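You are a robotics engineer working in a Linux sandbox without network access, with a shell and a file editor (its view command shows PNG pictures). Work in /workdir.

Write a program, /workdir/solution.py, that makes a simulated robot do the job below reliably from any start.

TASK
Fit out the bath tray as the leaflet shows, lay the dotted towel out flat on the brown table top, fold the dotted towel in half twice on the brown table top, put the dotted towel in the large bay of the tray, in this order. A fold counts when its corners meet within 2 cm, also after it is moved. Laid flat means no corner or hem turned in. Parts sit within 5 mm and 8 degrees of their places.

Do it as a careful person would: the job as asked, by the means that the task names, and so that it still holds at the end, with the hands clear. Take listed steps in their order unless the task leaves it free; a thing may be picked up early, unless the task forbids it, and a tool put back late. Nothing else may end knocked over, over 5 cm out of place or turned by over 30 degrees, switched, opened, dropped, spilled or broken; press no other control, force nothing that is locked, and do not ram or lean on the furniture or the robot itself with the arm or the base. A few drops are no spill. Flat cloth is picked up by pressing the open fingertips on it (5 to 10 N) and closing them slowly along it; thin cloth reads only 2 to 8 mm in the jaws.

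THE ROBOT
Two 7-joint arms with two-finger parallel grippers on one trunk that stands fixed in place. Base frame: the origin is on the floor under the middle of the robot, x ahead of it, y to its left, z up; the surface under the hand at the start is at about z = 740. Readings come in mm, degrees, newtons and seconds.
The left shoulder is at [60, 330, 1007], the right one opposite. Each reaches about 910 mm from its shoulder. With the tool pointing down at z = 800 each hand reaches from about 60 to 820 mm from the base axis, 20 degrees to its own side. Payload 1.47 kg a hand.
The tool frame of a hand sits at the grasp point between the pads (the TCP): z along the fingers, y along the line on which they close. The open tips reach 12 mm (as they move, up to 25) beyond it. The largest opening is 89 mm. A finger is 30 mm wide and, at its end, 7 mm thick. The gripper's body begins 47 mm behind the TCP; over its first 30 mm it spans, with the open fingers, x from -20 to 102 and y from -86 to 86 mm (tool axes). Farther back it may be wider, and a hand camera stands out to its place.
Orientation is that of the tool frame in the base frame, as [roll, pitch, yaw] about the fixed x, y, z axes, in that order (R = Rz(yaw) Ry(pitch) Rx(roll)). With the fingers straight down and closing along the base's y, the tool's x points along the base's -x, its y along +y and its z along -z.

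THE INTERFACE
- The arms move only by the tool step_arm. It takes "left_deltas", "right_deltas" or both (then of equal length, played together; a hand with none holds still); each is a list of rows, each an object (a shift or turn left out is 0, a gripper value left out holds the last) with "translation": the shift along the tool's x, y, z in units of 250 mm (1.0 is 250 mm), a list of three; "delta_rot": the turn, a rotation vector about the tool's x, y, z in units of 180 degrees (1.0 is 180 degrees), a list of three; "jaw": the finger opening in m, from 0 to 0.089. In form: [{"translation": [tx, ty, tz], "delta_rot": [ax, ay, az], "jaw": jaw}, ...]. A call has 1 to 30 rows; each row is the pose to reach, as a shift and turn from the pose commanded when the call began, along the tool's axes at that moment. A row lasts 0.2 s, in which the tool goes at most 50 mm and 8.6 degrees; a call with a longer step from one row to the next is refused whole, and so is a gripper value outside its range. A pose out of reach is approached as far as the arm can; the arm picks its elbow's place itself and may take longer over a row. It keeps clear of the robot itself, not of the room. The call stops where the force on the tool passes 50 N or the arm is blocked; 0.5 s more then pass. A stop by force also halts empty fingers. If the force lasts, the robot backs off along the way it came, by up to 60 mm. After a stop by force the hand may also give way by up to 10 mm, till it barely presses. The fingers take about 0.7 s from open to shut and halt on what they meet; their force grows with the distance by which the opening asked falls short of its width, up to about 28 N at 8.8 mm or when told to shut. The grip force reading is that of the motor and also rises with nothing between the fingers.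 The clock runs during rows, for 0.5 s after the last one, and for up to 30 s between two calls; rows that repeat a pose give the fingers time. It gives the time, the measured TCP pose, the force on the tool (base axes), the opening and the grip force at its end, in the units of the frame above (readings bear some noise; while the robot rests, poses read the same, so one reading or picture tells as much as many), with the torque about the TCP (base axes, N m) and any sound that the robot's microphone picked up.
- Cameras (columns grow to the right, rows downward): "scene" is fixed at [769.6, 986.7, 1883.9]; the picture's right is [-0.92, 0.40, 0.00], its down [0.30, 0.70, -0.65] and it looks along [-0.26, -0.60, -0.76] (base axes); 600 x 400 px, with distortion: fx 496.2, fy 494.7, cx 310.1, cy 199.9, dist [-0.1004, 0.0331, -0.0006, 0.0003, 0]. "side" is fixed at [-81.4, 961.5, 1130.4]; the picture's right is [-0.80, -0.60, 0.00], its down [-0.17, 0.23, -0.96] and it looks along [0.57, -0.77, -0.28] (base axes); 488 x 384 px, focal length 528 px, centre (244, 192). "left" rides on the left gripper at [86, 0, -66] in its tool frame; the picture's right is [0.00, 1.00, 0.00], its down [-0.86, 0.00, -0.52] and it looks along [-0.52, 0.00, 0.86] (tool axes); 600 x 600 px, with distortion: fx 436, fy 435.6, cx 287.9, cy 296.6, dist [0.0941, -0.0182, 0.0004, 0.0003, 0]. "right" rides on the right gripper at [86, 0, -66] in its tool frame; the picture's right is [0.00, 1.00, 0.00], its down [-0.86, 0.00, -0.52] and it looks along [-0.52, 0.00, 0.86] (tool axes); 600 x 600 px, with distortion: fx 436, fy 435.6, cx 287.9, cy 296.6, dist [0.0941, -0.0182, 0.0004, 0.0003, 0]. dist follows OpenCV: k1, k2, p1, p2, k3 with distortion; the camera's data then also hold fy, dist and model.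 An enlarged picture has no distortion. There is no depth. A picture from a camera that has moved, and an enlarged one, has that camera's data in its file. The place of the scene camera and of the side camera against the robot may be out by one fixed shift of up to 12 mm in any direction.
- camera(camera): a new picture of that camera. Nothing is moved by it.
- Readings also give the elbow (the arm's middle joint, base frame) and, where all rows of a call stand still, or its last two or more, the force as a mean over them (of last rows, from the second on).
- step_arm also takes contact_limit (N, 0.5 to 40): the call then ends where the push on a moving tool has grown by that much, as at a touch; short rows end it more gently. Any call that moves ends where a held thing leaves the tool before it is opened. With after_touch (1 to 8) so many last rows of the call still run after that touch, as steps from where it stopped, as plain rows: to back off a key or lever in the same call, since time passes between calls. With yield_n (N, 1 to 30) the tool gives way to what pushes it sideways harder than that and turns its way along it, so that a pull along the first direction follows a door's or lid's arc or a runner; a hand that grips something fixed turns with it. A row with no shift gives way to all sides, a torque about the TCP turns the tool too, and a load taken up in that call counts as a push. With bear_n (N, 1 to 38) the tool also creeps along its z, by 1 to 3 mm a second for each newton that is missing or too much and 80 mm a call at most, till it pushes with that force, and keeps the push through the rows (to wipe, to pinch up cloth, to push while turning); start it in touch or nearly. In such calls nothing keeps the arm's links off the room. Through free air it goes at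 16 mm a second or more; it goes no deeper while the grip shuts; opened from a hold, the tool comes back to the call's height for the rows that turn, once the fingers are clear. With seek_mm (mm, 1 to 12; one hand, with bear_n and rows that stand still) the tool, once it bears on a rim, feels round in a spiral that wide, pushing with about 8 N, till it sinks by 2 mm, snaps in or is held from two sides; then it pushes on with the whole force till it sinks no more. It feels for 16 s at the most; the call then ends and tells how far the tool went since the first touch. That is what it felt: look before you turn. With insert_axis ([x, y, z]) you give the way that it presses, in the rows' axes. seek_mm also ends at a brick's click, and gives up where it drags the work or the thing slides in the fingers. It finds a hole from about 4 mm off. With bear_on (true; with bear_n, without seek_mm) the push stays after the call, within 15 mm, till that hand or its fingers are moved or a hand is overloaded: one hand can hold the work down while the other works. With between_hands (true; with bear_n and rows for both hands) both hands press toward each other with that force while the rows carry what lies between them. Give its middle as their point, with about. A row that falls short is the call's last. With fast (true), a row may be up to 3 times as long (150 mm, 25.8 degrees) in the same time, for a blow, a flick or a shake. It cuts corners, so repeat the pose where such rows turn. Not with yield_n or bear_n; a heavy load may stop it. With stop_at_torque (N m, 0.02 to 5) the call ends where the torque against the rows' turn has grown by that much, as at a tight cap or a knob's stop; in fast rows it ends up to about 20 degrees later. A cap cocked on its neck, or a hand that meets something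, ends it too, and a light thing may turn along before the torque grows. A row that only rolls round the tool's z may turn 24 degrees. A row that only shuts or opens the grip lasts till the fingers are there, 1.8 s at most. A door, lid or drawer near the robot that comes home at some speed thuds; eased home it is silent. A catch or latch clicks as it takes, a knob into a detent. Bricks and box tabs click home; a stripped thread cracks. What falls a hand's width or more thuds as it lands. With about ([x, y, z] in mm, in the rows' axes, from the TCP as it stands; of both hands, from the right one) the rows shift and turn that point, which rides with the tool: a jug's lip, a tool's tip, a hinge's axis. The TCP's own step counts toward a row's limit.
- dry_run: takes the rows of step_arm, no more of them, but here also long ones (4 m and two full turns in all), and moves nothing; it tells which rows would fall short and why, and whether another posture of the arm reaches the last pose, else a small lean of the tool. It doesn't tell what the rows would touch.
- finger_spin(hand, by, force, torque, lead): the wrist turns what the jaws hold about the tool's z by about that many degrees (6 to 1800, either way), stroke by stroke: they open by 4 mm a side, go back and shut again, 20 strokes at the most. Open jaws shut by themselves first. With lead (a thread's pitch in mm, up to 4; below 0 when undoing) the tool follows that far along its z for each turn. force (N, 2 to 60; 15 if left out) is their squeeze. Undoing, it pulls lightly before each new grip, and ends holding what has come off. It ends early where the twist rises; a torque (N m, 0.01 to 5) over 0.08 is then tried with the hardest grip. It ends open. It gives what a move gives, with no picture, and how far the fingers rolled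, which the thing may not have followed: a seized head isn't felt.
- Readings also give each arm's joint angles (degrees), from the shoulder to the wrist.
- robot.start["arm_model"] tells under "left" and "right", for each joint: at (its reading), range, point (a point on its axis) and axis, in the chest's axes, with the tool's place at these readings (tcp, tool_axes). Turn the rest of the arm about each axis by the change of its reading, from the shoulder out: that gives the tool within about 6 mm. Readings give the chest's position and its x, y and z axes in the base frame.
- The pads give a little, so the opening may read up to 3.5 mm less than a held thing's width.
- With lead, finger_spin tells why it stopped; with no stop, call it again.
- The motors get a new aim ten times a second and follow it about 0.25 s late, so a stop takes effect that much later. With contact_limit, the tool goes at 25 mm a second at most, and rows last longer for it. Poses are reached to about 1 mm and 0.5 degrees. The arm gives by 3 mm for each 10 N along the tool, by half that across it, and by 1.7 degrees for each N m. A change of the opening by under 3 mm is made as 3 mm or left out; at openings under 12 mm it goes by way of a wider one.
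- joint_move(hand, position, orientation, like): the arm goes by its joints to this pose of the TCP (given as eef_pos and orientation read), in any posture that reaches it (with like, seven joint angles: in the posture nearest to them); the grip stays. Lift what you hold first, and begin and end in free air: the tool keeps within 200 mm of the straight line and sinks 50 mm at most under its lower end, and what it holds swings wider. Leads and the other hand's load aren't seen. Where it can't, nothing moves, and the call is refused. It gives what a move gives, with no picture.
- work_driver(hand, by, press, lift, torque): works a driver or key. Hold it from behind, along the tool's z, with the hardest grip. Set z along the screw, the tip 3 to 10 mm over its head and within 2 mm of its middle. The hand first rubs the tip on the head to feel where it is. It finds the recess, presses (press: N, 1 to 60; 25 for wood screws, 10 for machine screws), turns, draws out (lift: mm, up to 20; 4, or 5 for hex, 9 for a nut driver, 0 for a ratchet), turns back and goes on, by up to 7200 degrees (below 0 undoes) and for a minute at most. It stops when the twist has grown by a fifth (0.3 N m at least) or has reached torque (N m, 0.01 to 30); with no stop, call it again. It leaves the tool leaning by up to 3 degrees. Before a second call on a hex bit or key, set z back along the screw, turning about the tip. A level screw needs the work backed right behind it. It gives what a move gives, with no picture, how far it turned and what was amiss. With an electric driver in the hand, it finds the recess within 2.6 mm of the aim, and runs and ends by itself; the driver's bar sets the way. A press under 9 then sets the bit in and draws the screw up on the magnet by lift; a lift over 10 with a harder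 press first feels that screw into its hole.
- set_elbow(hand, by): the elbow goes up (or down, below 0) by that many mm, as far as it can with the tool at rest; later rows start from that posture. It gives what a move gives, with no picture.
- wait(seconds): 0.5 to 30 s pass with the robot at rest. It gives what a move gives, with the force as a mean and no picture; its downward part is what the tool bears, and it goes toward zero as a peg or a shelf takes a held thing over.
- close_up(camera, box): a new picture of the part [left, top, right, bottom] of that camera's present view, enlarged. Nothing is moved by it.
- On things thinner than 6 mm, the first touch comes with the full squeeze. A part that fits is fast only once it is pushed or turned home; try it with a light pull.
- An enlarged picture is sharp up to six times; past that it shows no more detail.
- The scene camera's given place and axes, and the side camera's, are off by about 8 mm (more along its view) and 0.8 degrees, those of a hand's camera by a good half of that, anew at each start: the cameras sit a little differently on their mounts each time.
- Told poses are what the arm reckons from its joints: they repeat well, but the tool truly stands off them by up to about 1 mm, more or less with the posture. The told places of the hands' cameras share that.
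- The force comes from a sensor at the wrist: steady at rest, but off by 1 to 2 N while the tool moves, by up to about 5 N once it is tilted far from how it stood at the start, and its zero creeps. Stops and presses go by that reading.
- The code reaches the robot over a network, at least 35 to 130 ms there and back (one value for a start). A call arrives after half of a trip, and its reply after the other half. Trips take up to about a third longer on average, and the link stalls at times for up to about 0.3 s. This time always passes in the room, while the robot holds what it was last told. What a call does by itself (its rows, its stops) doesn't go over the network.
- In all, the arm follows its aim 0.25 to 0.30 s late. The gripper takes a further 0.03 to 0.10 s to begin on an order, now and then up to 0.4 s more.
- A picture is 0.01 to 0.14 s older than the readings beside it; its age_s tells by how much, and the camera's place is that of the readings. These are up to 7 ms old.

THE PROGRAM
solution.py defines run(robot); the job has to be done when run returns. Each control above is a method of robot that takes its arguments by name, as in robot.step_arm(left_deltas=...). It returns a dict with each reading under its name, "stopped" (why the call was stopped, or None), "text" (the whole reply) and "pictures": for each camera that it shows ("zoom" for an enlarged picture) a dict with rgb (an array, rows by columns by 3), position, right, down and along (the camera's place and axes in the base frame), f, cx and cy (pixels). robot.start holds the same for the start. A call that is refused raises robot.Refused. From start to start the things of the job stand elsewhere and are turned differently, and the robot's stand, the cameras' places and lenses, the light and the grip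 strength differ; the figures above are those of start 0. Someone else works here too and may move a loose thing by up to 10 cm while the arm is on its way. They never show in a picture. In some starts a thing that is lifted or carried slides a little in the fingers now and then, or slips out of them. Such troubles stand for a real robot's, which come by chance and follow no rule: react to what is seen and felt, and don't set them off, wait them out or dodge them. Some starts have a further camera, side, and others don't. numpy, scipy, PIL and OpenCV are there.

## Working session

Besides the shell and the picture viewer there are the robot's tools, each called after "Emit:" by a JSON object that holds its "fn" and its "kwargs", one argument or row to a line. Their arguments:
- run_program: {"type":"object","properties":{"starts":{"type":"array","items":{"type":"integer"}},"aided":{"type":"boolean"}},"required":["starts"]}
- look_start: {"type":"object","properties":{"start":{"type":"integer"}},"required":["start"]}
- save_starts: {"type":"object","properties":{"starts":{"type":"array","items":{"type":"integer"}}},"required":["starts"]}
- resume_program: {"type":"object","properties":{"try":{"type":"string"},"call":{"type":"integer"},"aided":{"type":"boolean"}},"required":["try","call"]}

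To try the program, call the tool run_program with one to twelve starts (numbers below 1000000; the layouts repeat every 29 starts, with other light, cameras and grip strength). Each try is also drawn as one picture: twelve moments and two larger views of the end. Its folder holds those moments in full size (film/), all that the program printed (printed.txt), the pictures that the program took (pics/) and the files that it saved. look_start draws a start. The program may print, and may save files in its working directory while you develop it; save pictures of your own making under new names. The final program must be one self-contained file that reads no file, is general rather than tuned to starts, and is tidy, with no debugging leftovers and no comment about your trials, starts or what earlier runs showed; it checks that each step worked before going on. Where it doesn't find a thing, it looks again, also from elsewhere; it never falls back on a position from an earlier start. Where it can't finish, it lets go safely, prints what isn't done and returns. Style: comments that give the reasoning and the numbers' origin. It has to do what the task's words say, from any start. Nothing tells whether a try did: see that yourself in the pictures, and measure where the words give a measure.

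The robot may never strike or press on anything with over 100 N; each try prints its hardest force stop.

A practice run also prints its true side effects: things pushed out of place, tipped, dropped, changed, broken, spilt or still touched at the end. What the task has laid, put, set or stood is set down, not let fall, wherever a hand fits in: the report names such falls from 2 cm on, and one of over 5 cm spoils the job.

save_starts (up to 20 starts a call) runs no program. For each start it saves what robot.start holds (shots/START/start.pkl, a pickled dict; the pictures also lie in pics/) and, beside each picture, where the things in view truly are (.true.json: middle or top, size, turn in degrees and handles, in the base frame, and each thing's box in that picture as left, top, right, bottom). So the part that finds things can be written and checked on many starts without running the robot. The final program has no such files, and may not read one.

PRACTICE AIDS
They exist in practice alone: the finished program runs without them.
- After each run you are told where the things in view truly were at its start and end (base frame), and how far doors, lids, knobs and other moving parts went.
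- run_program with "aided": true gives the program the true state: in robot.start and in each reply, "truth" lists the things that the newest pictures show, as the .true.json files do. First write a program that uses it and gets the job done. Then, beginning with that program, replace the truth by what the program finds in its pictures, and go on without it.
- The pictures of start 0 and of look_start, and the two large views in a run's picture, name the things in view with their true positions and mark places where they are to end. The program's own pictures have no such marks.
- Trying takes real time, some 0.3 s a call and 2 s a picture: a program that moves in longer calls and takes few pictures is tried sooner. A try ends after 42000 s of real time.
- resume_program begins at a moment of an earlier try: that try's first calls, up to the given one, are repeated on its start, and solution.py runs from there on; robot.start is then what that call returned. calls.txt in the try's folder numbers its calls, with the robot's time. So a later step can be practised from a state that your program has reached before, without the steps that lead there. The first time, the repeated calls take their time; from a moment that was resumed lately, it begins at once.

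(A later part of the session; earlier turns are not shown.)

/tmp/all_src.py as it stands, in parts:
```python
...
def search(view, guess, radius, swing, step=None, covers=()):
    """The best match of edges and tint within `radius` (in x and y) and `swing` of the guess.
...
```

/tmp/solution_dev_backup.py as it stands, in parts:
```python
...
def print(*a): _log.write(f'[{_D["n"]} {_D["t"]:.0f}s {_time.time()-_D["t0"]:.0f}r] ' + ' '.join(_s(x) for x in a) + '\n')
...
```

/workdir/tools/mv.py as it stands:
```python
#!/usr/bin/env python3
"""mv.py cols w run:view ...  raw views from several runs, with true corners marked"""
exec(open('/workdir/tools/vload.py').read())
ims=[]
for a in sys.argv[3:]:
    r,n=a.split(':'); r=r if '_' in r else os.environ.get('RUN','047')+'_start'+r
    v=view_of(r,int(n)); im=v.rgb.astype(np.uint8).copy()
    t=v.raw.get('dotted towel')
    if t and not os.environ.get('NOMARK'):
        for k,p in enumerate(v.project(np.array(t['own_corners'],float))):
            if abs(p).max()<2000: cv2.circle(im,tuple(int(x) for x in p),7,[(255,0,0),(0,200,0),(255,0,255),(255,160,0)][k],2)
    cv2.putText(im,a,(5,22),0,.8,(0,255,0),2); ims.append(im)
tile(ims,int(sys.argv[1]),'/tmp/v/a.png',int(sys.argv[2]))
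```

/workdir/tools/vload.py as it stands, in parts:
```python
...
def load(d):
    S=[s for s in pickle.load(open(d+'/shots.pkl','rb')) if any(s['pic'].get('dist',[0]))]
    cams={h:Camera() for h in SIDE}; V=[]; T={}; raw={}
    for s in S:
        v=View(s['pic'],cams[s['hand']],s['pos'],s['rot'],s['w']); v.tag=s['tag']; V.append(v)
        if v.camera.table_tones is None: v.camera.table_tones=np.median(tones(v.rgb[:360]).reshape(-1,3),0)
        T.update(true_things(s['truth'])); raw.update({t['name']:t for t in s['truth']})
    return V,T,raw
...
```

```bash
cd /workdir; sed -n 556,566p runs/055_start330/log.txt | cut -c1-260; echo; sed -n 822,832p runs/055_start335/log.txt | cut -c1-260; echo;  sed -n 872,900p runs/055_start335/log.txt | cut -c1-260; echo; sed -n 1038,1046p runs/055_start333/log.txt | cut -c1-260
```

```text
[276 594s 966r]   . stopped: stopped in row 9 (left hand): the force on the tool changed by as much as was asked; the c
[277 595s 969r]   . step_ l3 [725.7,331.5,869.2,315.2,0.1,0.1] F[0.2,0.4,-1.3] w30.1 g0 q[-5,45,8,68,-6,67,138]
[277 595s 969r] > let_go right [0.7,-0.7]
[278 597s 971r]   . step_ r4 [726.6,-53.8,772.3,-314.7,0.8,0.4] F[-0.4,0.6,0.4] w30.4 g0 q[22,70,1,40,-1,70,157]
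[279 599s 974r]   . step_ r9 [743.1,-71.2,765.8,-314.6,3.1,1.0] F[-0.2,0.7,0.6] w30.4 g1 q[21,70,0,41,0,66,156]
[280 600s 975r]   . step_ r3 [724.3,-55.0,873.3,-314.5,1.2,0.4] F[-0.3,0.9,0.4] w30.4 g0 q[23,74,-1,16,1,89,157]
[280 600s 975r] > smooth
[281 602s 976r]   . step_ r13 [711.4,-74.2,878.8,-315.3,0.8,0.2] F[-0.3,0.6,0.0] w88.7 g0 q[21,84,-1,-4,1,99,157]
[281 602s 976r] Trying again: the right hand fell short.
[281 602s 976r] > recover
[282 604s 977r]   . step_ l10 [380.0,539.8,1021.1,333.1,-0.0,-0.1] F[0.2,0.1,-0.6] w88.7 g0 q[-28,-18,-5,127,-2,72,121]

[470 1068s 2181r] > lay_open 441.0
[471 1072s 2202r]   . step_ l18 [538.8,520.3,770.9,180.1,-0.1,-0.1] F[-0.6,-0.6,0.6] w2.0 g28 q[17,34,-41,116,33,42,-44] r18 [534.4,90.0,774.7,-179.9,12.0,0.4] F[1.1,0.1,1.0] w2.0 g28 q[19,44,29,94,-42,43,70]
[471 1072s 2202r] > let_go right [-0.0,-1.0]
[472 1074s 2208r]   . step_ r4 [535.3,75.7,773.8,-179.8,10.0,-0.2] F[1.3,0.7,0.2] w29.5 g0 q[16,44,32,95,-41,45,68]
[473 1077s 2218r]   . step_ r9 [534.9,51.4,768.0,-179.8,10.1,-0.1] F[1.6,1.4,1.9] w29.5 g0 q[14,42,31,100,-42,42,68]
[474 1078s 2223r]   . step_ r3 [518.0,74.6,871.7,-179.8,10.0,-0.2] F[1.3,0.6,-0.2] w29.5 g0 q[12,33,38,97,-34,54,64]
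[474 1078s 2223r] > spread
[475 1080s 2232r]   . step_ r11 [355.7,179.1,1024.3,-180.2,23.9,0.0] F[1.4,0.1,0.3] w88.8 g0 q[31,18,43,94,-38,69,85]
[475 1080s 2232r] Trying again: the right hand fell short.
[475 1080s 2232r] > recover
[476 1081s 2236r]   . step_ l1 [539.1,519.5,771.2,180.0,-0.1,-0.0] F[-0.2,-0.4,0.3] w29.5 g0 q[18,34,-41,116,33,42,-44]

[503 1150s 2385r]   . step_ l18 [541.2,516.7,771.9,180.0,0.4,-0.0] F[-0.4,-0.5,0.0] w1.5 g28 q[-13,26,-9,118,7,36,-26] r18 [535.9,88.5,774.6,-180.3,12.4,-0.2] F[0.4,0.1,0.4] w2.0 g28 q[15,46,35,94,-48,46,74]
[503 1150s 2385r] > let_go right [-0.0,-1.0]
[504 1151s 2388r]   . step_ r1 [533.1,87.0,775.5,-180.1,20.0,0.1] F[0.7,-0.4,0.0] w2.0 g28 q[18,42,30,99,-56,40,83]
[505 1152s 2391r]   . step_ r4 [532.9,73.3,775.3,-180.2,20.0,-0.1] F[1.4,0.1,0.1] w30.0 g0 q[17,41,30,102,-57,39,83]
[506 1155s 2396r]   . step_ r9 [532.2,50.0,768.2,-180.2,20.0,-0.1] F[0.7,-0.3,0.0] w30.0 g0 q[15,39,29,106,-58,35,84]
[507 1156s 2399r]   . step_ r3 [498.5,72.9,869.8,-180.6,20.0,0.3] F[1.2,0.2,-0.1] w30.0 g0 q[12,27,39,108,-46,45,78]
[507 1156s 2399r] > spread
[508 1159s 2405r]   . step_ r10 [291.4,217.0,1078.9,-180.1,31.6,-0.2] F[1.0,-0.1,0.0] w88.3 g0 q[42,22,47,83,-48,83,93]
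[508 1159s 2405r] Trying again: the right hand fell short.
[508 1159s 2405r] > recover
[509 1160s 2407r]   . step_ l1 [540.7,516.6,772.0,180.1,0.3,0.0] F[-0.2,-0.4,0.2] w29.5 g0 q[-13,26,-9,118,7,36,-26]
[510 1162s 2409r]   . step_ l4 [540.3,517.1,890.5,180.0,0.4,-0.0] F[-0.3,-0.3,-0.3] w29.5 g0 q[-12,13,-10,114,3,53,-24]
[511 1164s 2411r]   . step_ l7 [304.7,591.7,1020.7,205.3,-0.1,-0.3] F[-0.3,-0.3,-0.1] w88.8 g0 q[-24,-25,-20,130,-8,73,-14]
[512 1169s 2414r]   . step_ r16 [378.6,-439.8,1017.1,-266.0,-0.1,0.2] F[1.4,0.1,0.2] w88.3 g0 q[-4,-28,-13,135,-6,73,73]
[513 1171s 2415r]   . step_ l2 [306.1,590.5,1100.4,205.2,-0.2,-0.3] F[-0.2,-0.4,-0.2] w88.8 g0 q[-23,-24,-18,117,-7,86,-14] r2 [378.6,-440.9,1100.4,-266.1,-0.1,0.2] F[1.2,0.2,0.6] w88.3 g0 q[-2,-28,-12,120,-6,87,73]
[514 1173s 2416r]   . joint r0 [462.1,-330.1,1128.1,-179.8,19.9,0.2] F[1.2,0.0,0.5] w88.3 g0 q[-12,-30,9,125,7,66,-6]
[515 1175s 2417r]   . joint l0 [462.1,329.6,1128.4,179.9,20.1,-0.0] F[-0.1,-0.7,0.3] w88.8 g0 q[-13,-31,9,125,7,65,-6]
[515 1175s 2417r] > unfold
[516 1177s 2418r]   . step_ r6 [379.8,-439.9,1020.7,-198.9,0.2,0.0] F[1.2,0.2,1.2] w88.8 g0 q[-21,-28,2,134,1,73,-1]
[517 1178s 2419r]   . step_ l4 [327.9,268.5,1081.0,180.1,20.8,0.3] F[-0.1,-0.5,-0.1] w88.8 g0 q[-6,-61,14,148,11,72,2]
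[518 1178s 2420r]   look left view91
[519 1180s 2421r]   . step_ l3 [445.2,281.6,1080.7,180.1,20.9,-0.1] F[-0.1,-1.1,0.3] w88.8 g0 q[-10,-36,15,136,9,58,0]
[520 1180s 2422r]   look left view92
[520 1180s 2423r]   tops [<C+ 312,397 a-17 s1.00 f1.0>,<C- 548,66 a88 s0.70 f0.6>,<C+ 450,153 a62 s0.98 f0.3>,<C+ 385,246 a51 s0.93 f0.3>,<C- 494,109 a17 s0.89 f0.3>,<C- 406,215 a12 s0.94 f0.2>,<C+ 416,197 a60 s0.87 f0.2>,<C- 474,128 a20 s0.83 f0.3>,<C+ 345,31
[520 1180s 2423r] TOP view92 area 0.493 [[313,395,746],[525,535,762],[431,219,745],[549,70,751]] open 0.48 top 780.0  frame [[575,31],[311,394],[445,631],[542,505]] sides [614,257,449,159] blunt [43,1,119,5] tips [<C+ 312,397 a-17 s1.00 f1.0>,<pt 520,538 a-71 
[520 1180s 2424r] > take right:[<pt 340,385 a-16 s1.00 f0.0>,-1] 54
[520 1180s 2424r] Trying again: the hands cannot take the towel where it lies.
[520 1180s 2424r] > recover
[521 1186s 2427r]   . step_ l10 [306.5,590.0,1019.6,233.9,0.3,0.0] F[-0.3,-0.2,0.0] w88.8 g0 q[-37,-24,-8,131,-3,72,10]

[579 1291s 3269r]   . step_ r4 [617.2,63.7,772.2,-180.2,0.3,0.2] F[-0.2,0.0,0.4] w29.4 g0 q[30,56,9,65,-9,59,40]
[580 1293s 3277r]   . step_ r9 [617.6,40.6,767.4,-180.2,-0.1,0.0] F[-0.3,0.0,1.6] w30.1 g0 q[28,54,9,71,-9,57,38]
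[580 1293s 3277r]   . stopped: stopped in row 9 (right hand): the force on the tool changed by as much as was asked; the 
[581 1295s 3281r]   . step_ r3 [616.2,62.3,870.5,-180.1,-0.1,-0.1] F[-0.4,-0.1,-0.1] w29.4 g0 q[30,50,10,60,-8,71,39]
[581 1295s 3281r] > spread
[582 1297s 3289r]   . step_ r11 [357.6,218.4,1096.2,-179.8,28.0,0.7] F[-3.0,0.4,1.6] w88.7 g0 q[62,21,12,75,-31,76,78]
[582 1297s 3289r]   . stopped: stopped in row 10 (left hand): the arm was blocked (arm near the other arm); the commanded
[582 1297s 3289r] Trying again: the move was stopped: stopped in row 10 (left hand): the arm was blocked (arm near the other arm); the commanded pose is now the measured one.
[582 1297s 3289r] > recover
```

```bash
cd /workdir; sed -n 562,590p runs/055_start329/log.txt | cut -c1-200; python3 - <<'EOF'
import pickle
s=pickle.load(open('/workdir/shots/0/start.pkl','rb'))
m=s['arm_model']['right']
print(m if not isinstance(m,dict) else {k:v for k,v in m.items()})
EOF
for r in 047_start271 055_start335; do grep -n "fold_again" runs/$r/log.txt | head -3; done
```

```text
[293 666s 1155r]   . set_e l0 [267.8,269.9,1081.7,180.0,21.0,-0.2] F[0.0,0.2,-0.7] w88.5 g0 q[4,-73,9,151,6,81,8]
[294 670s 1157r]   . step_ l10 [320.6,449.4,820.3,223.4,-5.6,5.8] F[-0.5,-0.4,-0.9] w12.9 g0 q[-26,-18,6,162,-9,40,30]
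[295 671s 1158r]   . step_ l2 [321.4,449.2,774.8,223.4,-5.5,5.8] F[-0.5,0.2,-0.7] w12.9 g0 q[-28,-8,7,163,-14,28,34]
[296 674s 1165r]   . step_ l13 [305.1,465.2,779.0,223.3,2.3,-2.3] F[0.0,0.2,-0.6] w46.0 g0 q[-25,-12,-5,168,5,24,8]
[297 675s 1167r]   . step_ l2 [305.7,464.0,857.7,223.3,2.4,-2.3] F[0.0,0.0,-0.9] w46.0 g0 q[-27,-30,-4,164,2,45,12]
[297 675s 1167r] > fold_again
[298 678s 1169r]   . step_ l9 [287.1,276.8,1080.3,180.3,20.8,-0.2] F[0.4,0.1,-0.7] w88.9 g0 q[-2,-70,10,151,9,78,4]
[299 678s 1169r]   look left view64
[299 678s 1170r]   tops [<C+ 291,486 a-50 s0.96 f1.0>,<C- 272,75 a41 s0.94 f1.0>,<C+ 273,117 a16 s0.74 f0.3>]
[299 678s 1170r] TOP view64 area 0.518 [[273,81,749],[288,73,741],[287,480,741],[290,482,749]] open 0.51 top 757.0  frame [[275,71],[286,487],[434,71],[444,483]] sides [159,159,417,412] blunt [7,5,2,1
[299 678s 1170r]   askew 10.6 [-3.2,4.6] 6.6 -1.4
[299 678s 1171r]   askew 8.6 [5.5,-0.8] 4.6 -1.2
[299 678s 1171r] > take_by_faces [<pt 275,71 a45 s1.00 f1.0>] [right:S[<pt 220,71 a90 s1.00 f1.0>,-1] l45 b24] 743.8
[299 678s 1171r] > slide {right:<pt 314,111 a90 s1.00 f1.0>} {right:[[-55.2,0.0]]} 743.8 0
[300 685s 1174r]   . step_ r16 [314.5,109.6,826.9,-180.2,0.1,-0.2] F[0.5,0.4,-0.9] w0.0 g20 q[13,27,50,117,-28,48,80]
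[301 686s 1175r]   . step_ r1 [314.3,110.7,784.1,-179.6,-0.3,-0.0] F[-0.2,0.5,-0.5] w0.0 g20 q[16,33,46,118,-34,44,83]
[302 688s 1179r]   . step_ r6 [315.3,110.9,766.7,-180.2,-0.3,0.1] F[0.4,0.8,0.7] w0.0 g20 q[18,35,44,118,-36,42,84]
[302 688s 1179r]   . stopped: stopped in row 6 (right hand): the force on the tool changed by as much as was asked; the 
[303 692s 1187r]   . step_ r12 [258.4,110.8,779.6,-180.2,0.2,-0.0] F[0.3,0.2,-0.6] w0.0 g20 q[20,29,47,124,-33,40,90]
[304 693s 1188r]   . step_ r2 [258.4,110.9,856.4,-179.8,0.3,0.1] F[0.8,0.2,-0.3] w0.0 g20 q[11,20,57,122,-22,49,82]
[305 700s 1191r]   . step_ r30 [275.3,40.4,850.0,-0.0,0.0,45.0] F[-0.2,0.8,0.2] w88.5 g0 q[-40,42,73,145,-117,-2,-42]
[306 700s 1192r]   look right view65
[306 700s 1192r]   side [216.9,74.6] [0.0,4.1] [[214,84,742],[230,72,738],[293,480,741],[297,482,749]]
[307 704s 1197r]   . step_ r20 [219.5,122.9,785.2,-0.0,-0.1,44.9] F[-0.4,0.9,-0.1] w88.5 g0 q[-20,66,70,139,-134,24,-29]
[308 708s 1210r]   . step_ r16 [219.6,81.5,762.3,0.1,-0.2,45.1] F[-0.7,1.2,1.0] w2.3 g21 q[-27,68,66,144,-142,23,-28]
[308 708s 1210r] > take
[308 708s 1210r] > take left:[<pt 355,75 a90 s1.00 f1.0>,1] 54
[309 710s 1217r]   . step_ l6 [354.7,91.1,903.7,180.2,-0.2,0.1] F[-0.1,0.1,-0.6] w88.9 g0 q[-7,-17,44,141,15,53,27]
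[310 710s 1218r]   look left view66
{'at': [5.24, 16.7, 30.93, 86.16, -8.63, 79.51, -143.34], 'range': [[-175.0, 175.0], [-116.0, 118.0], [-175.0, 175.0], [-3.0, 181.0], [-175.0, 175.0], [-95.0, 178.0], [-175.0, 175.0]], 'point': [[60.0, -330.0, 0.0], [60.0, -330.0, 0.0], [143.8, -322.3, 280.6], [184.3, -291.5, 267.7], [472.6, -91.4, 280.8], [472.6, -91.4, 280.8], [533.5, -46.0, 183.8]], 'axis': [[0.0, 0.0, 1.0], [-0.0912, 0.9958, 0.0], [0.2861, 0.0262, 0.9578], [-0.5686, 0.8093, 0.1477], [0.7887, 0.5873, -0.1817], [-0.5972, 0.8021, 0.0002], [0.0001, 0.0003, -1.0]], 'slides': [False, False, False, False, False, False, False], 'tcp': [533.5, -45.9, 34.0], 'tool_axes': [[-1.0, -0.0003, -0.0001], [-0.0003, 1.0, 0.0003], [0.0001, 0.0003, -1.0]]}
991:[588 1233s 2647r] > fold_again
645:[361 805s 1599r] > fold_again
1026:[599 1357s 2766r] > fold_again
```

```bash
cd /workdir; grep -n "^ *318\b" -A1 runs/055_start329/calls.txt | cut -c1-700; cat tools/dev.py | head -120; sed -n 1020,1035p runs/047_start271/log.txt | cut -c1-250
```

```text
318:318 725.7 s step_arm
319-319 727.1 s step_arm

# ---- development logging (never part of the final file)
import os as _os, sys as _sys, time as _time, pickle as _pickle, traceback as _tb
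START = int(_os.getcwd().split('start')[-1].split('_')[0]) if 'start' in _os.getcwd() else 0
_log = open('log.txt', 'w', buffering=1); _D = dict(n=0, truth=None, t0=_time.time(), t=0, views=0, cell=None)
np.set_printoptions(precision=1, suppress=True, linewidth=250)
_NAMES = {'bottle stand': STAND, 'blue soap dish': DISH, 'yuzu soap': SOAP, 'small body wash bottle': GREEN, 'small conditioner bottle': PLAIN, 'small shampoo bottle': ORANGE, 'cypress bath tray': TRAY}
def _s(a):
    if isinstance(a, Thing): return f'<{a.shape.name} {_s(a.centre)} y{a.yaw:.1f} t{np.degrees(np.arccos(np.clip(a.axes[2,2],-1,1))):.1f} s{a.score:.2f}>'
    if isinstance(a, (Solid, Bottle)): return a.name
    if isinstance(a, Tip): return f'<{"pt" if a.hems is None else "C" + "-+"[int(np.linalg.det(a.hems) > 0)]} {a.place[0]:.0f},{a.place[1]:.0f} a{angle_of(a.inward):.0f} s{a.score:.2f} f{a.free:.1f}>'
    if isinstance(a, Pinch): return f'{a.hand}:[{_s(a.tip)},{a.facing:.0f}] {a.opening:.0f}'
    if isinstance(a, Scoop): return f'{a.hand}:S[{_s(a.tip)},{a.facing:.0f}] l{a.lean} b{a.bite:.0f}'
    if isinstance(a, View): return f'view{a.number}'
    if isinstance(a, np.ndarray): return f'array{a.shape}' if a.size > 24 else _s(a.tolist())
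    if isinstance(a, (list, tuple)): return '[' + ','.join(_s(x) for x in a) + ']'
    if isinstance(a, dict): return '{' + ','.join(f'{_s(k)}:{_s(v)}' for k, v in a.items()) + '}'
    if isinstance(a, (float, np.floating)): return f'{a:.1f}'
    return str(a)[:300] if not isinstance(a, str) else a
def print(*a): _log.write(f'[{_D["n"]} {_D["t"]:.0f}s {_time.time()-_D["t0"]:.0f}r] ' + ' '.join(_s(x) for x in a) + '\n')
def true(name):
    for t in _D['truth'] or ():
        if t['name'] == name or _NAMES.get(t['name']) is name: return t
def _tr(shape):
    t = true(shape)
    return f"true{_s(t['centre'])} y{t['yaw']+90} t{t['tilt']}" if t else ''
def _wrap(owner, name, after=None, quiet=False):
    f = getattr(owner, name)
    def g(self, *a, **k):
        if not quiet: print('>', name, *a, *([k] if k else []))
        r = f(self, *a, **k)
        if after: after(self, r, *a, **k)
        return r
    setattr(owner, name, g)
def _called(self, r, control, **k):
    _D['n'] += 1; _D['t'] = r.get('time_s', _D['t']); _D['cell'] = self
    if r.get('truth'): _D['truth'] = r['truth']
    if _time.time() - _D['t0'] > globals().get('LIMIT', 900): raise RuntimeError('dev time limit')
    if control != 'camera':
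        hs = [h for h in SIDE if h + '_deltas' in k or k.get('hand') == h]
        print('  .', control[:5], *[f"{h[0]}{len(k.get(h+'_deltas',[]))} {_s(self.pose(h))} F{_s(self.force(h))} w{self.opening(h)} g{self.readings[h+'_finger_force']:.0f} q{[round(v) for v in self.readings[h+'_joint angles']]}".replace(', ', ',') for h in hs])
        for h in getattr(self, 'loads', ()):
            t = true(self.loads[h].shape)
            if t: print('  . load off', (np.array(t['centre']) - self.load_at(h, self.pose(h)).centre) @ self.axes(h), 'tilt', t['tilt'])
    if r.get('stopped'): print('  . stopped:', r['stopped'][:90])
    if 'seek_mm' in k: print('  seek:', r['text'][-260:].replace(chr(10), ' '))
def _looked(self, v, hand):
    v.number = _D['views']; _D['views'] += 1
    _os.makedirs('views', exist_ok=True)
    pic = dict(v.picture); pic['rgb'] = cv2.imencode('.png', pic['rgb'])[1]
    _pickle.dump(dict(pic=pic, hand=hand, pos=self.place(hand), rot=self.axes(hand), w=self.opening(hand), mount=v.camera.mount, tones=v.camera.table_tones, truth=_D['truth'], n=_D['n'],
                      things={k.name: (t.centre, t.axes) for k, t in self.things.items()}, loads={h: (t.shape.name, t.centre, t.axes) for h, t in self.loads.items()}), open(f'views/{v.number}.pkl', 'wb'))
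    print('  look', hand, v)
def save_state(cell):
    _pickle.dump(dict(cams={h: (c.mount, c.table_tones) for h, c in cell.cameras.items()}, things={k.name: (t.centre, t.axes) for k, t in cell.things.items()}, leaflet=cell.leaflet, heap=cell.heap, edge=cell.table_edge), open('state.pkl', 'wb'))
def load_state(cell, f):
    s = _pickle.load(open(f, 'rb')); by = {k.name: k for k in _NAMES.values()}
    for h, (m, t) in s['cams'].items(): cell.cameras[h].mount, cell.cameras[h].table_tones = m, t
    cell.things = {by[n]: Thing(by[n], *v) for n, v in s['things'].items()}; cell.leaflet, cell.heap, cell.table_edge = s['leaflet'], s['heap'], s['edge']
_wrap(Arms, 'call', _called, True); _wrap(Cell, 'look', _looked, True)
_wrap(Cell, 'recheck', lambda s, r, v, k: print('  recheck', r, s.things[k], _tr(k)), True)
_wrap(Cell, 'matches', lambda s, r, v, k, rests: print('  matches', k, r[:4], _tr(k)), True)
_wrap(Cell, 'examine', lambda s, r, k, p: print('  examined', k, s.things.get(k), _tr(k)))
_wrap(Cell, 'survey', lambda s, r: (save_state(s), print('surveyed', {h: c.mount for h, c in s.cameras.items()}, 'edge', s.table_edge, 'leaflet', s.leaflet[[0, 29], :2], *[f'\n      {_s(t)} {_tr(k)}' for k, t in s.things.items()])))
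for _n in ('pick', 'set_down', 'insert', 'plan_tipping', 'recover'): _wrap(Fitter, _n)
_wrap(Fitter, 'lower', lambda s, r, *a: print('  lowered to', r), True)
_wrap(Fitter, 'fit_out', lambda s, r: (save_state(s.cell), print('FITTED')), True)
_wrap(Fitter, 'is_seated', lambda s, r, step: print('SEATED' if r else 'NOT SEATED', s.seat(*step), _tr(step[0])), True)
_confirm = confirm
def confirm(view, guess, radius, covers=(), freedom=RESTING, least=0.6):
    t = _confirm(view, guess, radius, covers, freedom, least)
    if freedom is not RESTING or least in (0.1, 0.4): print('  confirm', view, t, 'shift', t.centre - guess.centre, _tr(t.shape))
    return t
def _tw():
    t = true('dotted towel'); return f"{_s(np.array(t['own_corners']).astype(int))} open {t['lies_open']} top {t.get('top_z')} " + str({k: v for k, v in t.items() if k not in ('name', 'centre', 'corners', 'own_corners', 'lies_open', 'top_z', 'box')} or '') if t else ''
_wrap(Folder, 'overview', lambda s, r, *a: print('TOP', r.plan.view, f'area {r.area / LONG / SHORT:.3f}', _tw(), 'frame', np.array([t.place for t in r.frame()]).round().astype(int), 'sides', sides(r.frame()).round().astype(int), 'blunt', [round(t.missing) for t in r.frame()], 'tips', r.tips()[:4]), True)
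_wrap(Folder, 'close_on', lambda s, r, p: print('PINCHED', {p.hand: s.cell.opening(p.hand)}))
_wrap(Folder, 'stretch', lambda s, r: print('STRETCHED', r, {h: s.cell.opening(h) for h in s.holds}), True)
_wrap(Folder, 'find_room', lambda s, r: (save_state(s.cell), print('ROOM', r, r - [s.cell.table_edge + SHORT, s.cell.things[TRAY].centre[1] + 143])), True)
for _n in ('shake_out', 'take', 'take_by_faces', 'withdraw', 'let_go', 'recover', 'spread', 'smooth', 'iron', 'slide', 'draw_out', 'lay_open', 'fold', 'fold_again', 'unfold', 'stow', 'swivel', 'inspect'): _wrap(Folder, _n)
#HOOKS
_run = run
def run(robot):
    _D['truth'] = robot.start.get('truth'); _D['t0'] = _time.time()
    try: _run(robot)
    except Exception: print(_tb.format_exc()); _sys.stdout.write('EXC\n')
    print('END')
[607 1279s 2727r]   . stopped: stopped in row 7 (left hand): the force on the tool changed by as much as was asked; the c
[608 1283s 2744r]   . step_ l14 [357.9,73.6,766.1,179.9,0.0,4.3] F[-0.4,-2.4,6.4] w10.0 g27 q[7,13,34,142,-20,32,57]
[609 1284s 2749r]   . step_ l2 [355.3,91.0,786.0,180.1,-0.1,-0.0] F[0.3,-0.7,0.0] w3.5 g9 q[1,5,38,147,-6,29,43]
[609 1284s 2749r] PINCHED {left:3.5}
[610 1284s 2750r]   look right view103
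[610 1284s 2750r] PEEK held [[257,66,766],[229,61,766],[267,455,741],[268,435,753]] {right:[225,78,743],left:[355,91,762]}
[611 1288s 2774r]   . step_ l21 [414.9,-79.7,904.4,180.1,0.1,-6.3] F[0.0,-0.4,0.4] w3.5 g9 q[9,18,42,111,-10,50,55] r21 [290.7,-85.3,917.2,-0.1,0.0,13.6] F[-0.2,0.1,-0.1] w1.9 g28 q[-76,58,121,153,-46,60,-101]
[612 1288s 2776r]   look right view104
[612 1288s 2776r]   stray [-8.2,-18.4] mate [276.8,66.6] [[326,-81,912],[295,-85,917],[277,65,741],[281,46,753]]
[613 1291s 2790r]   . step_ l10 [406.9,33.2,776.7,179.8,-0.2,-29.9] F[0.5,-1.3,1.8] w3.5 g9 q[-24,25,58,144,33,9,-3] r10 [291.0,9.8,816.0,-0.1,0.0,0.1] F[-0.4,0.1,-0.7] w1.9 g28 q[-26,29,82,138,-42,46,-93]
[614 1291s 2791r]   look right view105
[614 1291s 2791r] PEEK laid [[326,12,809],[295,10,815],[277,65,741],[281,46,753]] {right:[291,10,792],left:[407,21,752]}
[614 1291s 2791r] > withdraw {left:[0.0,1.0]}
[615 1293s 2801r]   . step_ l5 [407.7,23.9,783.0,179.9,-0.3,-30.4] F[0.2,-1.2,1.7] w24.3 g0 q[-23,25,59,143,33,9,-2]
[616 1293s 2802r]   look right view106
[616 1293s 2802r] PEEK opened [[326,12,809],[295,10,815],[277,65,741],[281,46,753]] {right:[291,10,792]}
```

```bash
cd /workdir; python3 - <<'EOF'
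import glob,re
E={0:295,1:345,15:345,18:345,2:195,3:345,20:345,25:345,4:395,7:395,19:395,23:395,5:345,6:345,8:395,9:395,12:395,24:395,28:395,10:245,11:395,17:395,13:395,21:395,22:395,14:295,26:295,16:245,27:295}
for d in sorted(glob.glob('runs/04[78]_*')+glob.glob('runs/055_*')):
    t=open(d+'/log.txt').read(); m=re.search(r'edge ([\d.]+) leaflet',t)
    if m:
        s=int(d.split('start')[1]); print(d[5:], '%.1f'%(float(m[1])-E[s%29]), 'STOP' if 'passed its limit' in t else '',end=' | ')
EOF
echo; grep -h -B3 "passed its limit" runs/048_start310/log.txt | cut -c1-260 | head
```

```text
047_start270 -0.1  | 047_start271 0.0  | 047_start272 -0.2 STOP | 047_start274 -1.1 STOP | 047_start277 1.9 STOP | 047_start283 -0.2  | 047_start287 1.2 STOP | 047_start288 2.0 STOP | 047_start290 1.7 STOP | 047_start292 0.8 STOP | 047_start293 -0.2  | 047_start295 -1.5  | 048_start296 -0.2  | 048_start297 0.0  | 048_start298 1.2  | 048_start300 0.3 STOP | 048_start302 -1.2  | 048_start304 0.4  | 048_start305 1.1  | 048_start307 -1.4  | 048_start310 0.1 STOP | 048_start311 0.3  | 048_start316 -0.3  | 048_start320 -0.3  | 055_start322 -0.3  | 055_start323 0.1  | 055_start324 -0.5  | 055_start325 1.3  | 055_start326 0.8  | 055_start327 0.0 STOP | 055_start329 -0.1  | 055_start330 0.1 STOP | 055_start333 0.7  | 055_start334 1.2  | 055_start335 -0.3  | 
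[782 1531s 2515r]   look left view165
[782 1531s 2515r]   side [321.1,416.3] [0.0,0.7] [[636,7,742],[316,26,750],[321,414,729],[635,410,751]]
[783 1534s 2520r]   . step_ l15 [346.3,382.8,750.7,224.8,31.3,-32.0] F[-1.9,0.6,-0.1] w88.8 g0 q[59,-34,-98,166,64,13,-60] r15 [357.6,39.1,751.0,-89.8,45.0,-0.3] F[-2.8,-0.8,1.4] w88.8 g0 q[-61,-41,121,136,-64,9,45]
[783 1534s 2520r]   . stopped: stopped in row 14 (left hand): the force on the tool passed its limit at 65 N (the reading
[783 1534s 2520r] Trying again: the move was stopped: stopped in row 14 (left hand): the force on the tool passed its limit at 65 N (the readings are from after the stop); the commanded pose is now the measured one.
```

```bash
cd /workdir; cat tools/sp.py | head -40; python3 tools/sp.py '055_*' | cut -c1-420
```

```text
#!/usr/bin/env python3
"""sp.py glob..: one line per run of the spreading rounds: held points (C=corner seen, p=outline point; corner no./distance), span, action, area"""
import sys,re,ast,glob,numpy as np
from collections import Counter,defaultdict
stats=defaultdict(list)
for g in sys.argv[1:]:
  for d in sorted(glob.glob(f'/workdir/runs/{g}')):
    out='';C=None;held={};cur=None;prev='heap'
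    for l in open(d+'/log.txt'):
        s=l.split('] ',1)[-1].strip()
        if s.startswith('TOP'):
            m=re.search(r'area ([\d.]+) (\[\[.*?\]\])',s)
            if not m: continue
            C=np.array(ast.literal_eval(m.group(2))); a=float(m.group(1))
            if cur: out+=f'{cur}={a:.2f} '; stats[key].append(a); cur=None
        elif s.startswith('> close_on') and C is not None:
            m=re.search(r'(left|right):\[<(C|pt)\S* (-?\d+),(-?\d+)',s); p=np.array([int(m.group(3)),int(m.group(4))]); dd=np.linalg.norm(C[:,:2]-p,axis=1)
            held[m.group(1)]=(m.group(2)[0],dd.argmin(),dd.min())
        elif s.startswith('STRETCHED'):
            span=float(s.split()[1]); cur=''.join(f'{t}{k if e<35 else "x"}' for t,k,e in (held.get(h,('?',0,99)) for h in ('left','right')))+f':{span:.0f}'
            ks=[held.get(h,('?',0,99)) for h in ('left','right')]
            rel='xx' if all(k[2]>=35 for k in ks) else 'cx' if any(k[2]>=35 for k in ks) else 'diag' if (ks[0][1]-ks[1][1])%2==0 else 'long' if {ks[0][1],ks[1][1]} in ({0,1},{2,3}) else 'short'
            key=(rel,'<235' if span<235 else '235-320' if span<320 else '320-400' if span<400 else '>400')
        elif s.startswith('> draw_out'): out+=(cur or '')+'D '; cur=None
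        elif re.match(r'> fold( |$)',s): out+='FOLD '; cur=None
        elif s.startswith('> unfold'): out+='UNF '
    print(d[-12:].replace('_start',':'),out[:int(__import__("os").environ.get("W",420))])
for k,v in sorted(stats.items()): print(k,len(v),'flat',sum(a>.95 for a in v),'nearly',sum(.85<a<=.95 for a in v),'mean',np.mean(v).round(2))
055:322 p1p3:441=0.66 C0p3:359=1.01 FOLD 
055:323 C3C1:441=0.59 C2C1:348=1.01 FOLD 
055:324 pxC3:278=0.41 C0C3:348=1.00 FOLD 
055:325 D p0p3:336=0.67 p1C2:333=1.01 p1C2:348=1.01 FOLD UNF D C1px:326=0.70 C0Cx:304=0.53 p1Cx:439=0.45 C2Cx:263=0.41 pxp3:375=0.46 C0p3:342=0.72 C1px:281=0.50 
055:326 pxC3:267=0.43 C0C3:363=1.02 FOLD 
055:327 p3p1:438=0.52 C2p1:352=0.92 C2p1:344=1.01 FOLD FOLD 
055:328 
055:329 C3p1:440=0.58 C2p1:354=1.01 FOLD D UNF D p1px:440=0.49 C0px:314=0.60 pxpx:439=0.43 p2px:220D pxp0:251=0.46 Cxp1:231D pxC0:296=0.33 pxC0:412=0.41 pxC0:430=0.32 UNF C2C0:440=0.39 D pxp0:357=0.75 C2p1:337=0.99 
055:330 C3C1:440=0.57 C2C1:366=1.01 FOLD UNF D p3px:304=0.47 p3C0:303=0.57 C2C0:439=0.43 p3C0:345=0.48 C3C2:264=0.69 p0C2:404=0.60 p1C2:350=1.01 FOLD 
055:333 C3px:348=0.45 pxCx:277=0.46 C2Cx:361=0.43 pxC0:438=0.44 C1C0:248=0.48 pxC0:260=0.64 C2px:402=0.41 p3p0:244=0.49 p2p0:377=0.47 p2px:292=0.52 pxp0:304=0.46 p2p0:439=0.48 pxp0:280=0.54 p2p0:440=0.40 p3p0:315=0.53 UNF C2p0:440=0.49 D 
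055:334 C3C1:440=0.51 C2C1:338=0.92 FOLD 
055:335 pxCx:166D p1Cx:331=0.80 C0C3:352=1.02 C0C3:346=1.01 FOLD UNF D C0p2:441=0.39 UNF C1p3:440=0.49 UNF UNF C0C3:366=1.01 FOLD 
('cx', '235-320') 13 flat 0 nearly 0 mean 0.48
('cx', '320-400') 6 flat 0 nearly 0 mean 0.6
('cx', '>400') 6 flat 0 nearly 0 mean 0.42
('diag', '320-400') 1 flat 0 nearly 0 mean 0.47
('diag', '>400') 14 flat 0 nearly 0 mean 0.51
('long', '235-320') 2 flat 0 nearly 0 mean 0.58
('short', '235-320') 3 flat 0 nearly 0 mean 0.53
('short', '320-400') 19 flat 14 nearly 2 mean 0.94
('xx', '235-320') 1 flat 0 nearly 0 mean 0.46
('xx', '>400') 1 flat 0 nearly 0 mean 0.43
```

```bash
cd /workdir; V=$(grep -o "TOP view[0-9]*" runs/055_start333/log.txt | sed 's/TOP view/055_start333:/' | head -20 | tr '\n' ' '); python3 tools/mv.py 5 380 $V; grep -E "^\S+ \S+ \S+ (> take |STRETCHED|> lay_open|> let_go|TOP|Trying)" runs/055_start333/log.txt | sed -E 's/open [0-9.]+ top.*tips/tips/' | cut -c1-230 | head -60
```

```text
[190 432s 664r] TOP view44 area 0.251 [[527,22,741],[618,-42,746],[395,23,755],[334,52,741]] tips [<C- 333,51 a-20 s0.98 f1.0>,<pt 415,-74 a78 s0.17 f1.0>,<pt 619,-44 a151 s0.17 f1.0>,<pt 440,112 a-91 s0.09 f1.0>]
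[190 432s 665r] > take left:[<C- 333,51 a-20 s0.98 f1.0>,-1] 46 right:[<pt 600,51 a-138 s0.07 f1.0>,1] 46
[207 472s 811r] STRETCHED 348.5 {left:2.5,right:2.8}
[209 480s 847r] > let_go left [0.7,0.7]
[212 485s 869r] > let_go right [0.7,-0.7]
[221 502s 890r] TOP view48 area 0.445 [[354,262,747],[441,113,741],[557,202,741],[539,69,749]] tips [<C- 349,263 a-32 s1.00 f1.0>,<C+ 422,30 a66 s0.68 f1.0>,<pt 685,138 a170 s0.14 f1.0>,<pt 633,56 a133 s0.10 f1.0>]
[223 503s 892r] TOP view49 area 0.445 [[354,262,747],[441,113,741],[557,202,741],[539,69,749]] tips [<C- 349,263 a-32 s1.00 f1.0>,<C+ 422,30 a66 s0.75 f1.0>,<pt 685,137 a166 s0.13 f1.0>,<pt 652,206 a-124 s0.10 f1.0>]
[223 503s 892r] > take right:[<C+ 422,30 a66 s0.75 f1.0>,1] 46 left:[<pt 685,137 a166 s0.13 f1.0>,-1] 46
[243 546s 1029r] STRETCHED 276.7 {right:2.8,left:3.1}
[243 546s 1029r] > lay_open 276.7
[244 551s 1055r] > let_go left [0.0,1.0]
[249 560s 1092r] TOP view52 area 0.457 [[421,112,749],[584,47,750],[521,361,741],[583,248,765]] tips [<C- 419,107 a32 s1.00 f1.0>,<C+ 520,361 a4 s0.79 f1.0>,<pt 587,71 a111 s0.14 f1.0>,<pt 486,319 a-56 s0.09 f1.0>]
[249 560s 1093r] > take left:[<C+ 520,361 a4 s0.79 f1.0>,-1] 46
[257 580s 1171r] STRETCHED 361.3 {right:2.8,left:1.9}
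[259 589s 1216r] > let_go left [0.7,0.7]
[262 596s 1241r] > let_go right [0.7,-0.7]
[268 611s 1261r] TOP view54 area 0.428 [[414,119,748],[590,70,741],[635,460,746],[589,250,790]] tips [<C- 411,116 a29 s1.00 f1.0>,<C- 635,459 a-126 s0.86 f1.0>,<pt 633,57 a116 s0.14 f1.0>,<pt 629,343 a178 s0.08 f1.0>]
[270 613s 1263r] TOP view55 area 0.421 [[414,119,748],[590,70,741],[635,460,746],[589,250,790]] tips [<C- 412,116 a29 s1.00 f1.0>,<C- 635,459 a-127 s0.71 f1.0>,<pt 611,231 a5 s0.15 f1.0>,<pt 632,58 a115 s0.14 f1.0>]
[270 613s 1264r] > take right:[<C- 412,116 a29 s1.00 f1.0>,1] 46 left:[<pt 554,425 a-23 s0.08 f1.0>,-1] 46
[287 652s 1369r] STRETCHED 437.5 {right:1.9,left:3.7}
[287 652s 1369r] > lay_open 437.5
[288 657s 1391r] > let_go left [0.0,1.0]
[293 665s 1426r] TOP view58 area 0.436 [[613,79,762],[410,222,741],[663,513,744],[473,379,750]] tips [<C- 408,222 a10 s1.00 f1.0>,<C- 662,512 a-145 s0.80 f0.9>,<pt 582,504 a-26 s0.21 f1.0>,<pt 625,526 a-84 s0.07 f1.0>]
[293 665s 1427r] > take left:[<C- 408,222 a10 s1.00 f1.0>,-1] 46
[301 684s 1508r] STRETCHED 248.2 {right:1.9,left:2.5}
[301 684s 1508r] > lay_open 248.2
[302 689s 1532r] > let_go left [0.0,1.0]
[307 697s 1573r] TOP view60 area 0.479 [[609,77,759],[604,305,742],[455,329,743],[393,66,750]] tips [<pt 649,316 a-154 s0.16 f1.0>,<pt 394,63 a59 s0.08 f1.0>,<pt 628,129 a-171 s0.07 f1.0>,<pt 597,91 a115 s0.07 f1.0>]
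[307 697s 1573r] > take left:[<pt 649,316 a-154 s0.16 f1.0>,-1] 46
[317 718s 1672r] STRETCHED 260.3 {right:1.9,left:2.5}
[317 718s 1672r] > lay_open 260.3
[318 723s 1697r] > let_go left [0.0,1.0]
[321 729s 1724r] > let_go right [-0.0,-1.0]
[327 742s 1744r] TOP view62 area 0.637 [[626,49,741],[607,339,748],[330,331,742],[425,48,751]] tips [<C- 330,331 a-24 s1.00 f1.0>,<pt 643,362 a-117 s0.23 f1.0>,<pt 624,49 a111 s0.18 f1.0>,<pt 649,85 a166 s0.09 f1.0>]
[327 742s 1744r] > take left:[<C- 330,331 a-24 s1.00 f1.0>,-1] 46 right:[<pt 649,85 a166 s0.09 f1.0>,1] 46
[351 791s 1910r] STRETCHED 402.3 {left:1.9,right:3.7}
[351 791s 1910r] > lay_open 402.3
[352 795s 1929r] > let_go left [0.0,1.0]
[355 800s 1951r] > let_go right [-0.0,-1.0]
[364 817s 1975r] TOP view67 area 0.412 [[589,44,741],[571,242,752],[641,468,747],[440,250,751]] tips [<pt 584,51 a42 s0.26 f1.0>,<pt 642,470 a-93 s0.18 f1.0>,<pt 626,38 a95 s0.15 f1.0>,<pt 673,115 a176 s0.09 f1.0>]
[364 817s 1975r] > take left:[<pt 439,246 a1 s0.07 f1.0>,-1] 46 right:[<pt 584,51 a42 s0.26 f1.0>,1] 46
[380 853s 2097r] STRETCHED 244.3 {left:2.5,right:2.8}
[380 853s 2097r] > lay_open 244.3
[381 858s 2120r] > let_go left [0.0,1.0]
[384 863s 2144r] > let_go right [-0.0,-1.0]
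[393 880s 2175r] TOP view71 area 0.486 [[652,21,745],[454,164,747],[477,332,745],[703,283,746]] tips [<pt 663,27 a161 s0.21 f1.0>,<pt 471,363 a-104 s0.16 f1.0>,<pt 628,13 a68 s0.13 f1.0>,<pt 704,283 a-152 s0.12 f1.0>]
[393 880s 2175r] > take left:[<pt 471,363 a-104 s0.16 f1.0>,-1] 46 right:[<pt 663,27 a161 s0.21 f1.0>,1] 46
[409 915s 2296r] STRETCHED 377.0 {left:2.8,right:4.0}
[411 924s 2334r] > let_go left [0.7,0.7]
[414 931s 2355r] > let_go right [0.7,-0.7]
[420 943s 2375r] TOP view74 area 0.473 [[654,50,741],[437,230,747],[642,467,742],[491,254,742]] tips [<pt 658,45 a121 s0.21 f1.0>,<pt 642,481 a-110 s0.19 f1.0>,<pt 403,210 a12 s0.17 f1.0>,<pt 613,48 a57 s0.15 f1.0>]
[422 946s 2377r] TOP view75 area 0.473 [[654,50,741],[437,230,747],[642,467,742],[491,254,742]] tips [<pt 659,45 a124 s0.22 f1.0>,<pt 641,482 a-110 s0.19 f1.0>,<pt 403,211 a11 s0.17 f1.0>,<pt 613,47 a56 s0.16 f1.0>]
[422 946s 2378r] > take right:[<pt 403,211 a11 s0.17 f1.0>,1] 46 left:[<pt 641,482 a-110 s0.19 f1.0>,-1] 46
[439 984s 2469r] STRETCHED 292.5 {right:2.5,left:2.8}
[439 984s 2469r] > lay_open 292.5
[440 988s 2486r] > let_go left [0.0,1.0]
[443 994s 2506r] > let_go right [-0.0,-1.0]
[449 1005s 2525r] TOP view78 area 0.516 [[432,78,742],[631,48,741],[609,383,749],[508,345,746]] tips [<pt 504,390 a-92 s0.20 f1.0>,<pt 613,387 a-67 s0.19 f1.0>,<pt 660,369 a-151 s0.15 f1.0>,<pt 433,60 a22 s0.14 f1.0>]
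[449 1005s 2525r] > take right:[<pt 433,60 a22 s0.14 f1.0>,1] 46 left:[<pt 504,390 a-92 s0.20 f1.0>,-1] 46
[467 1041s 2620r] STRETCHED 303.6 {right:3.1,left:2.5}
```

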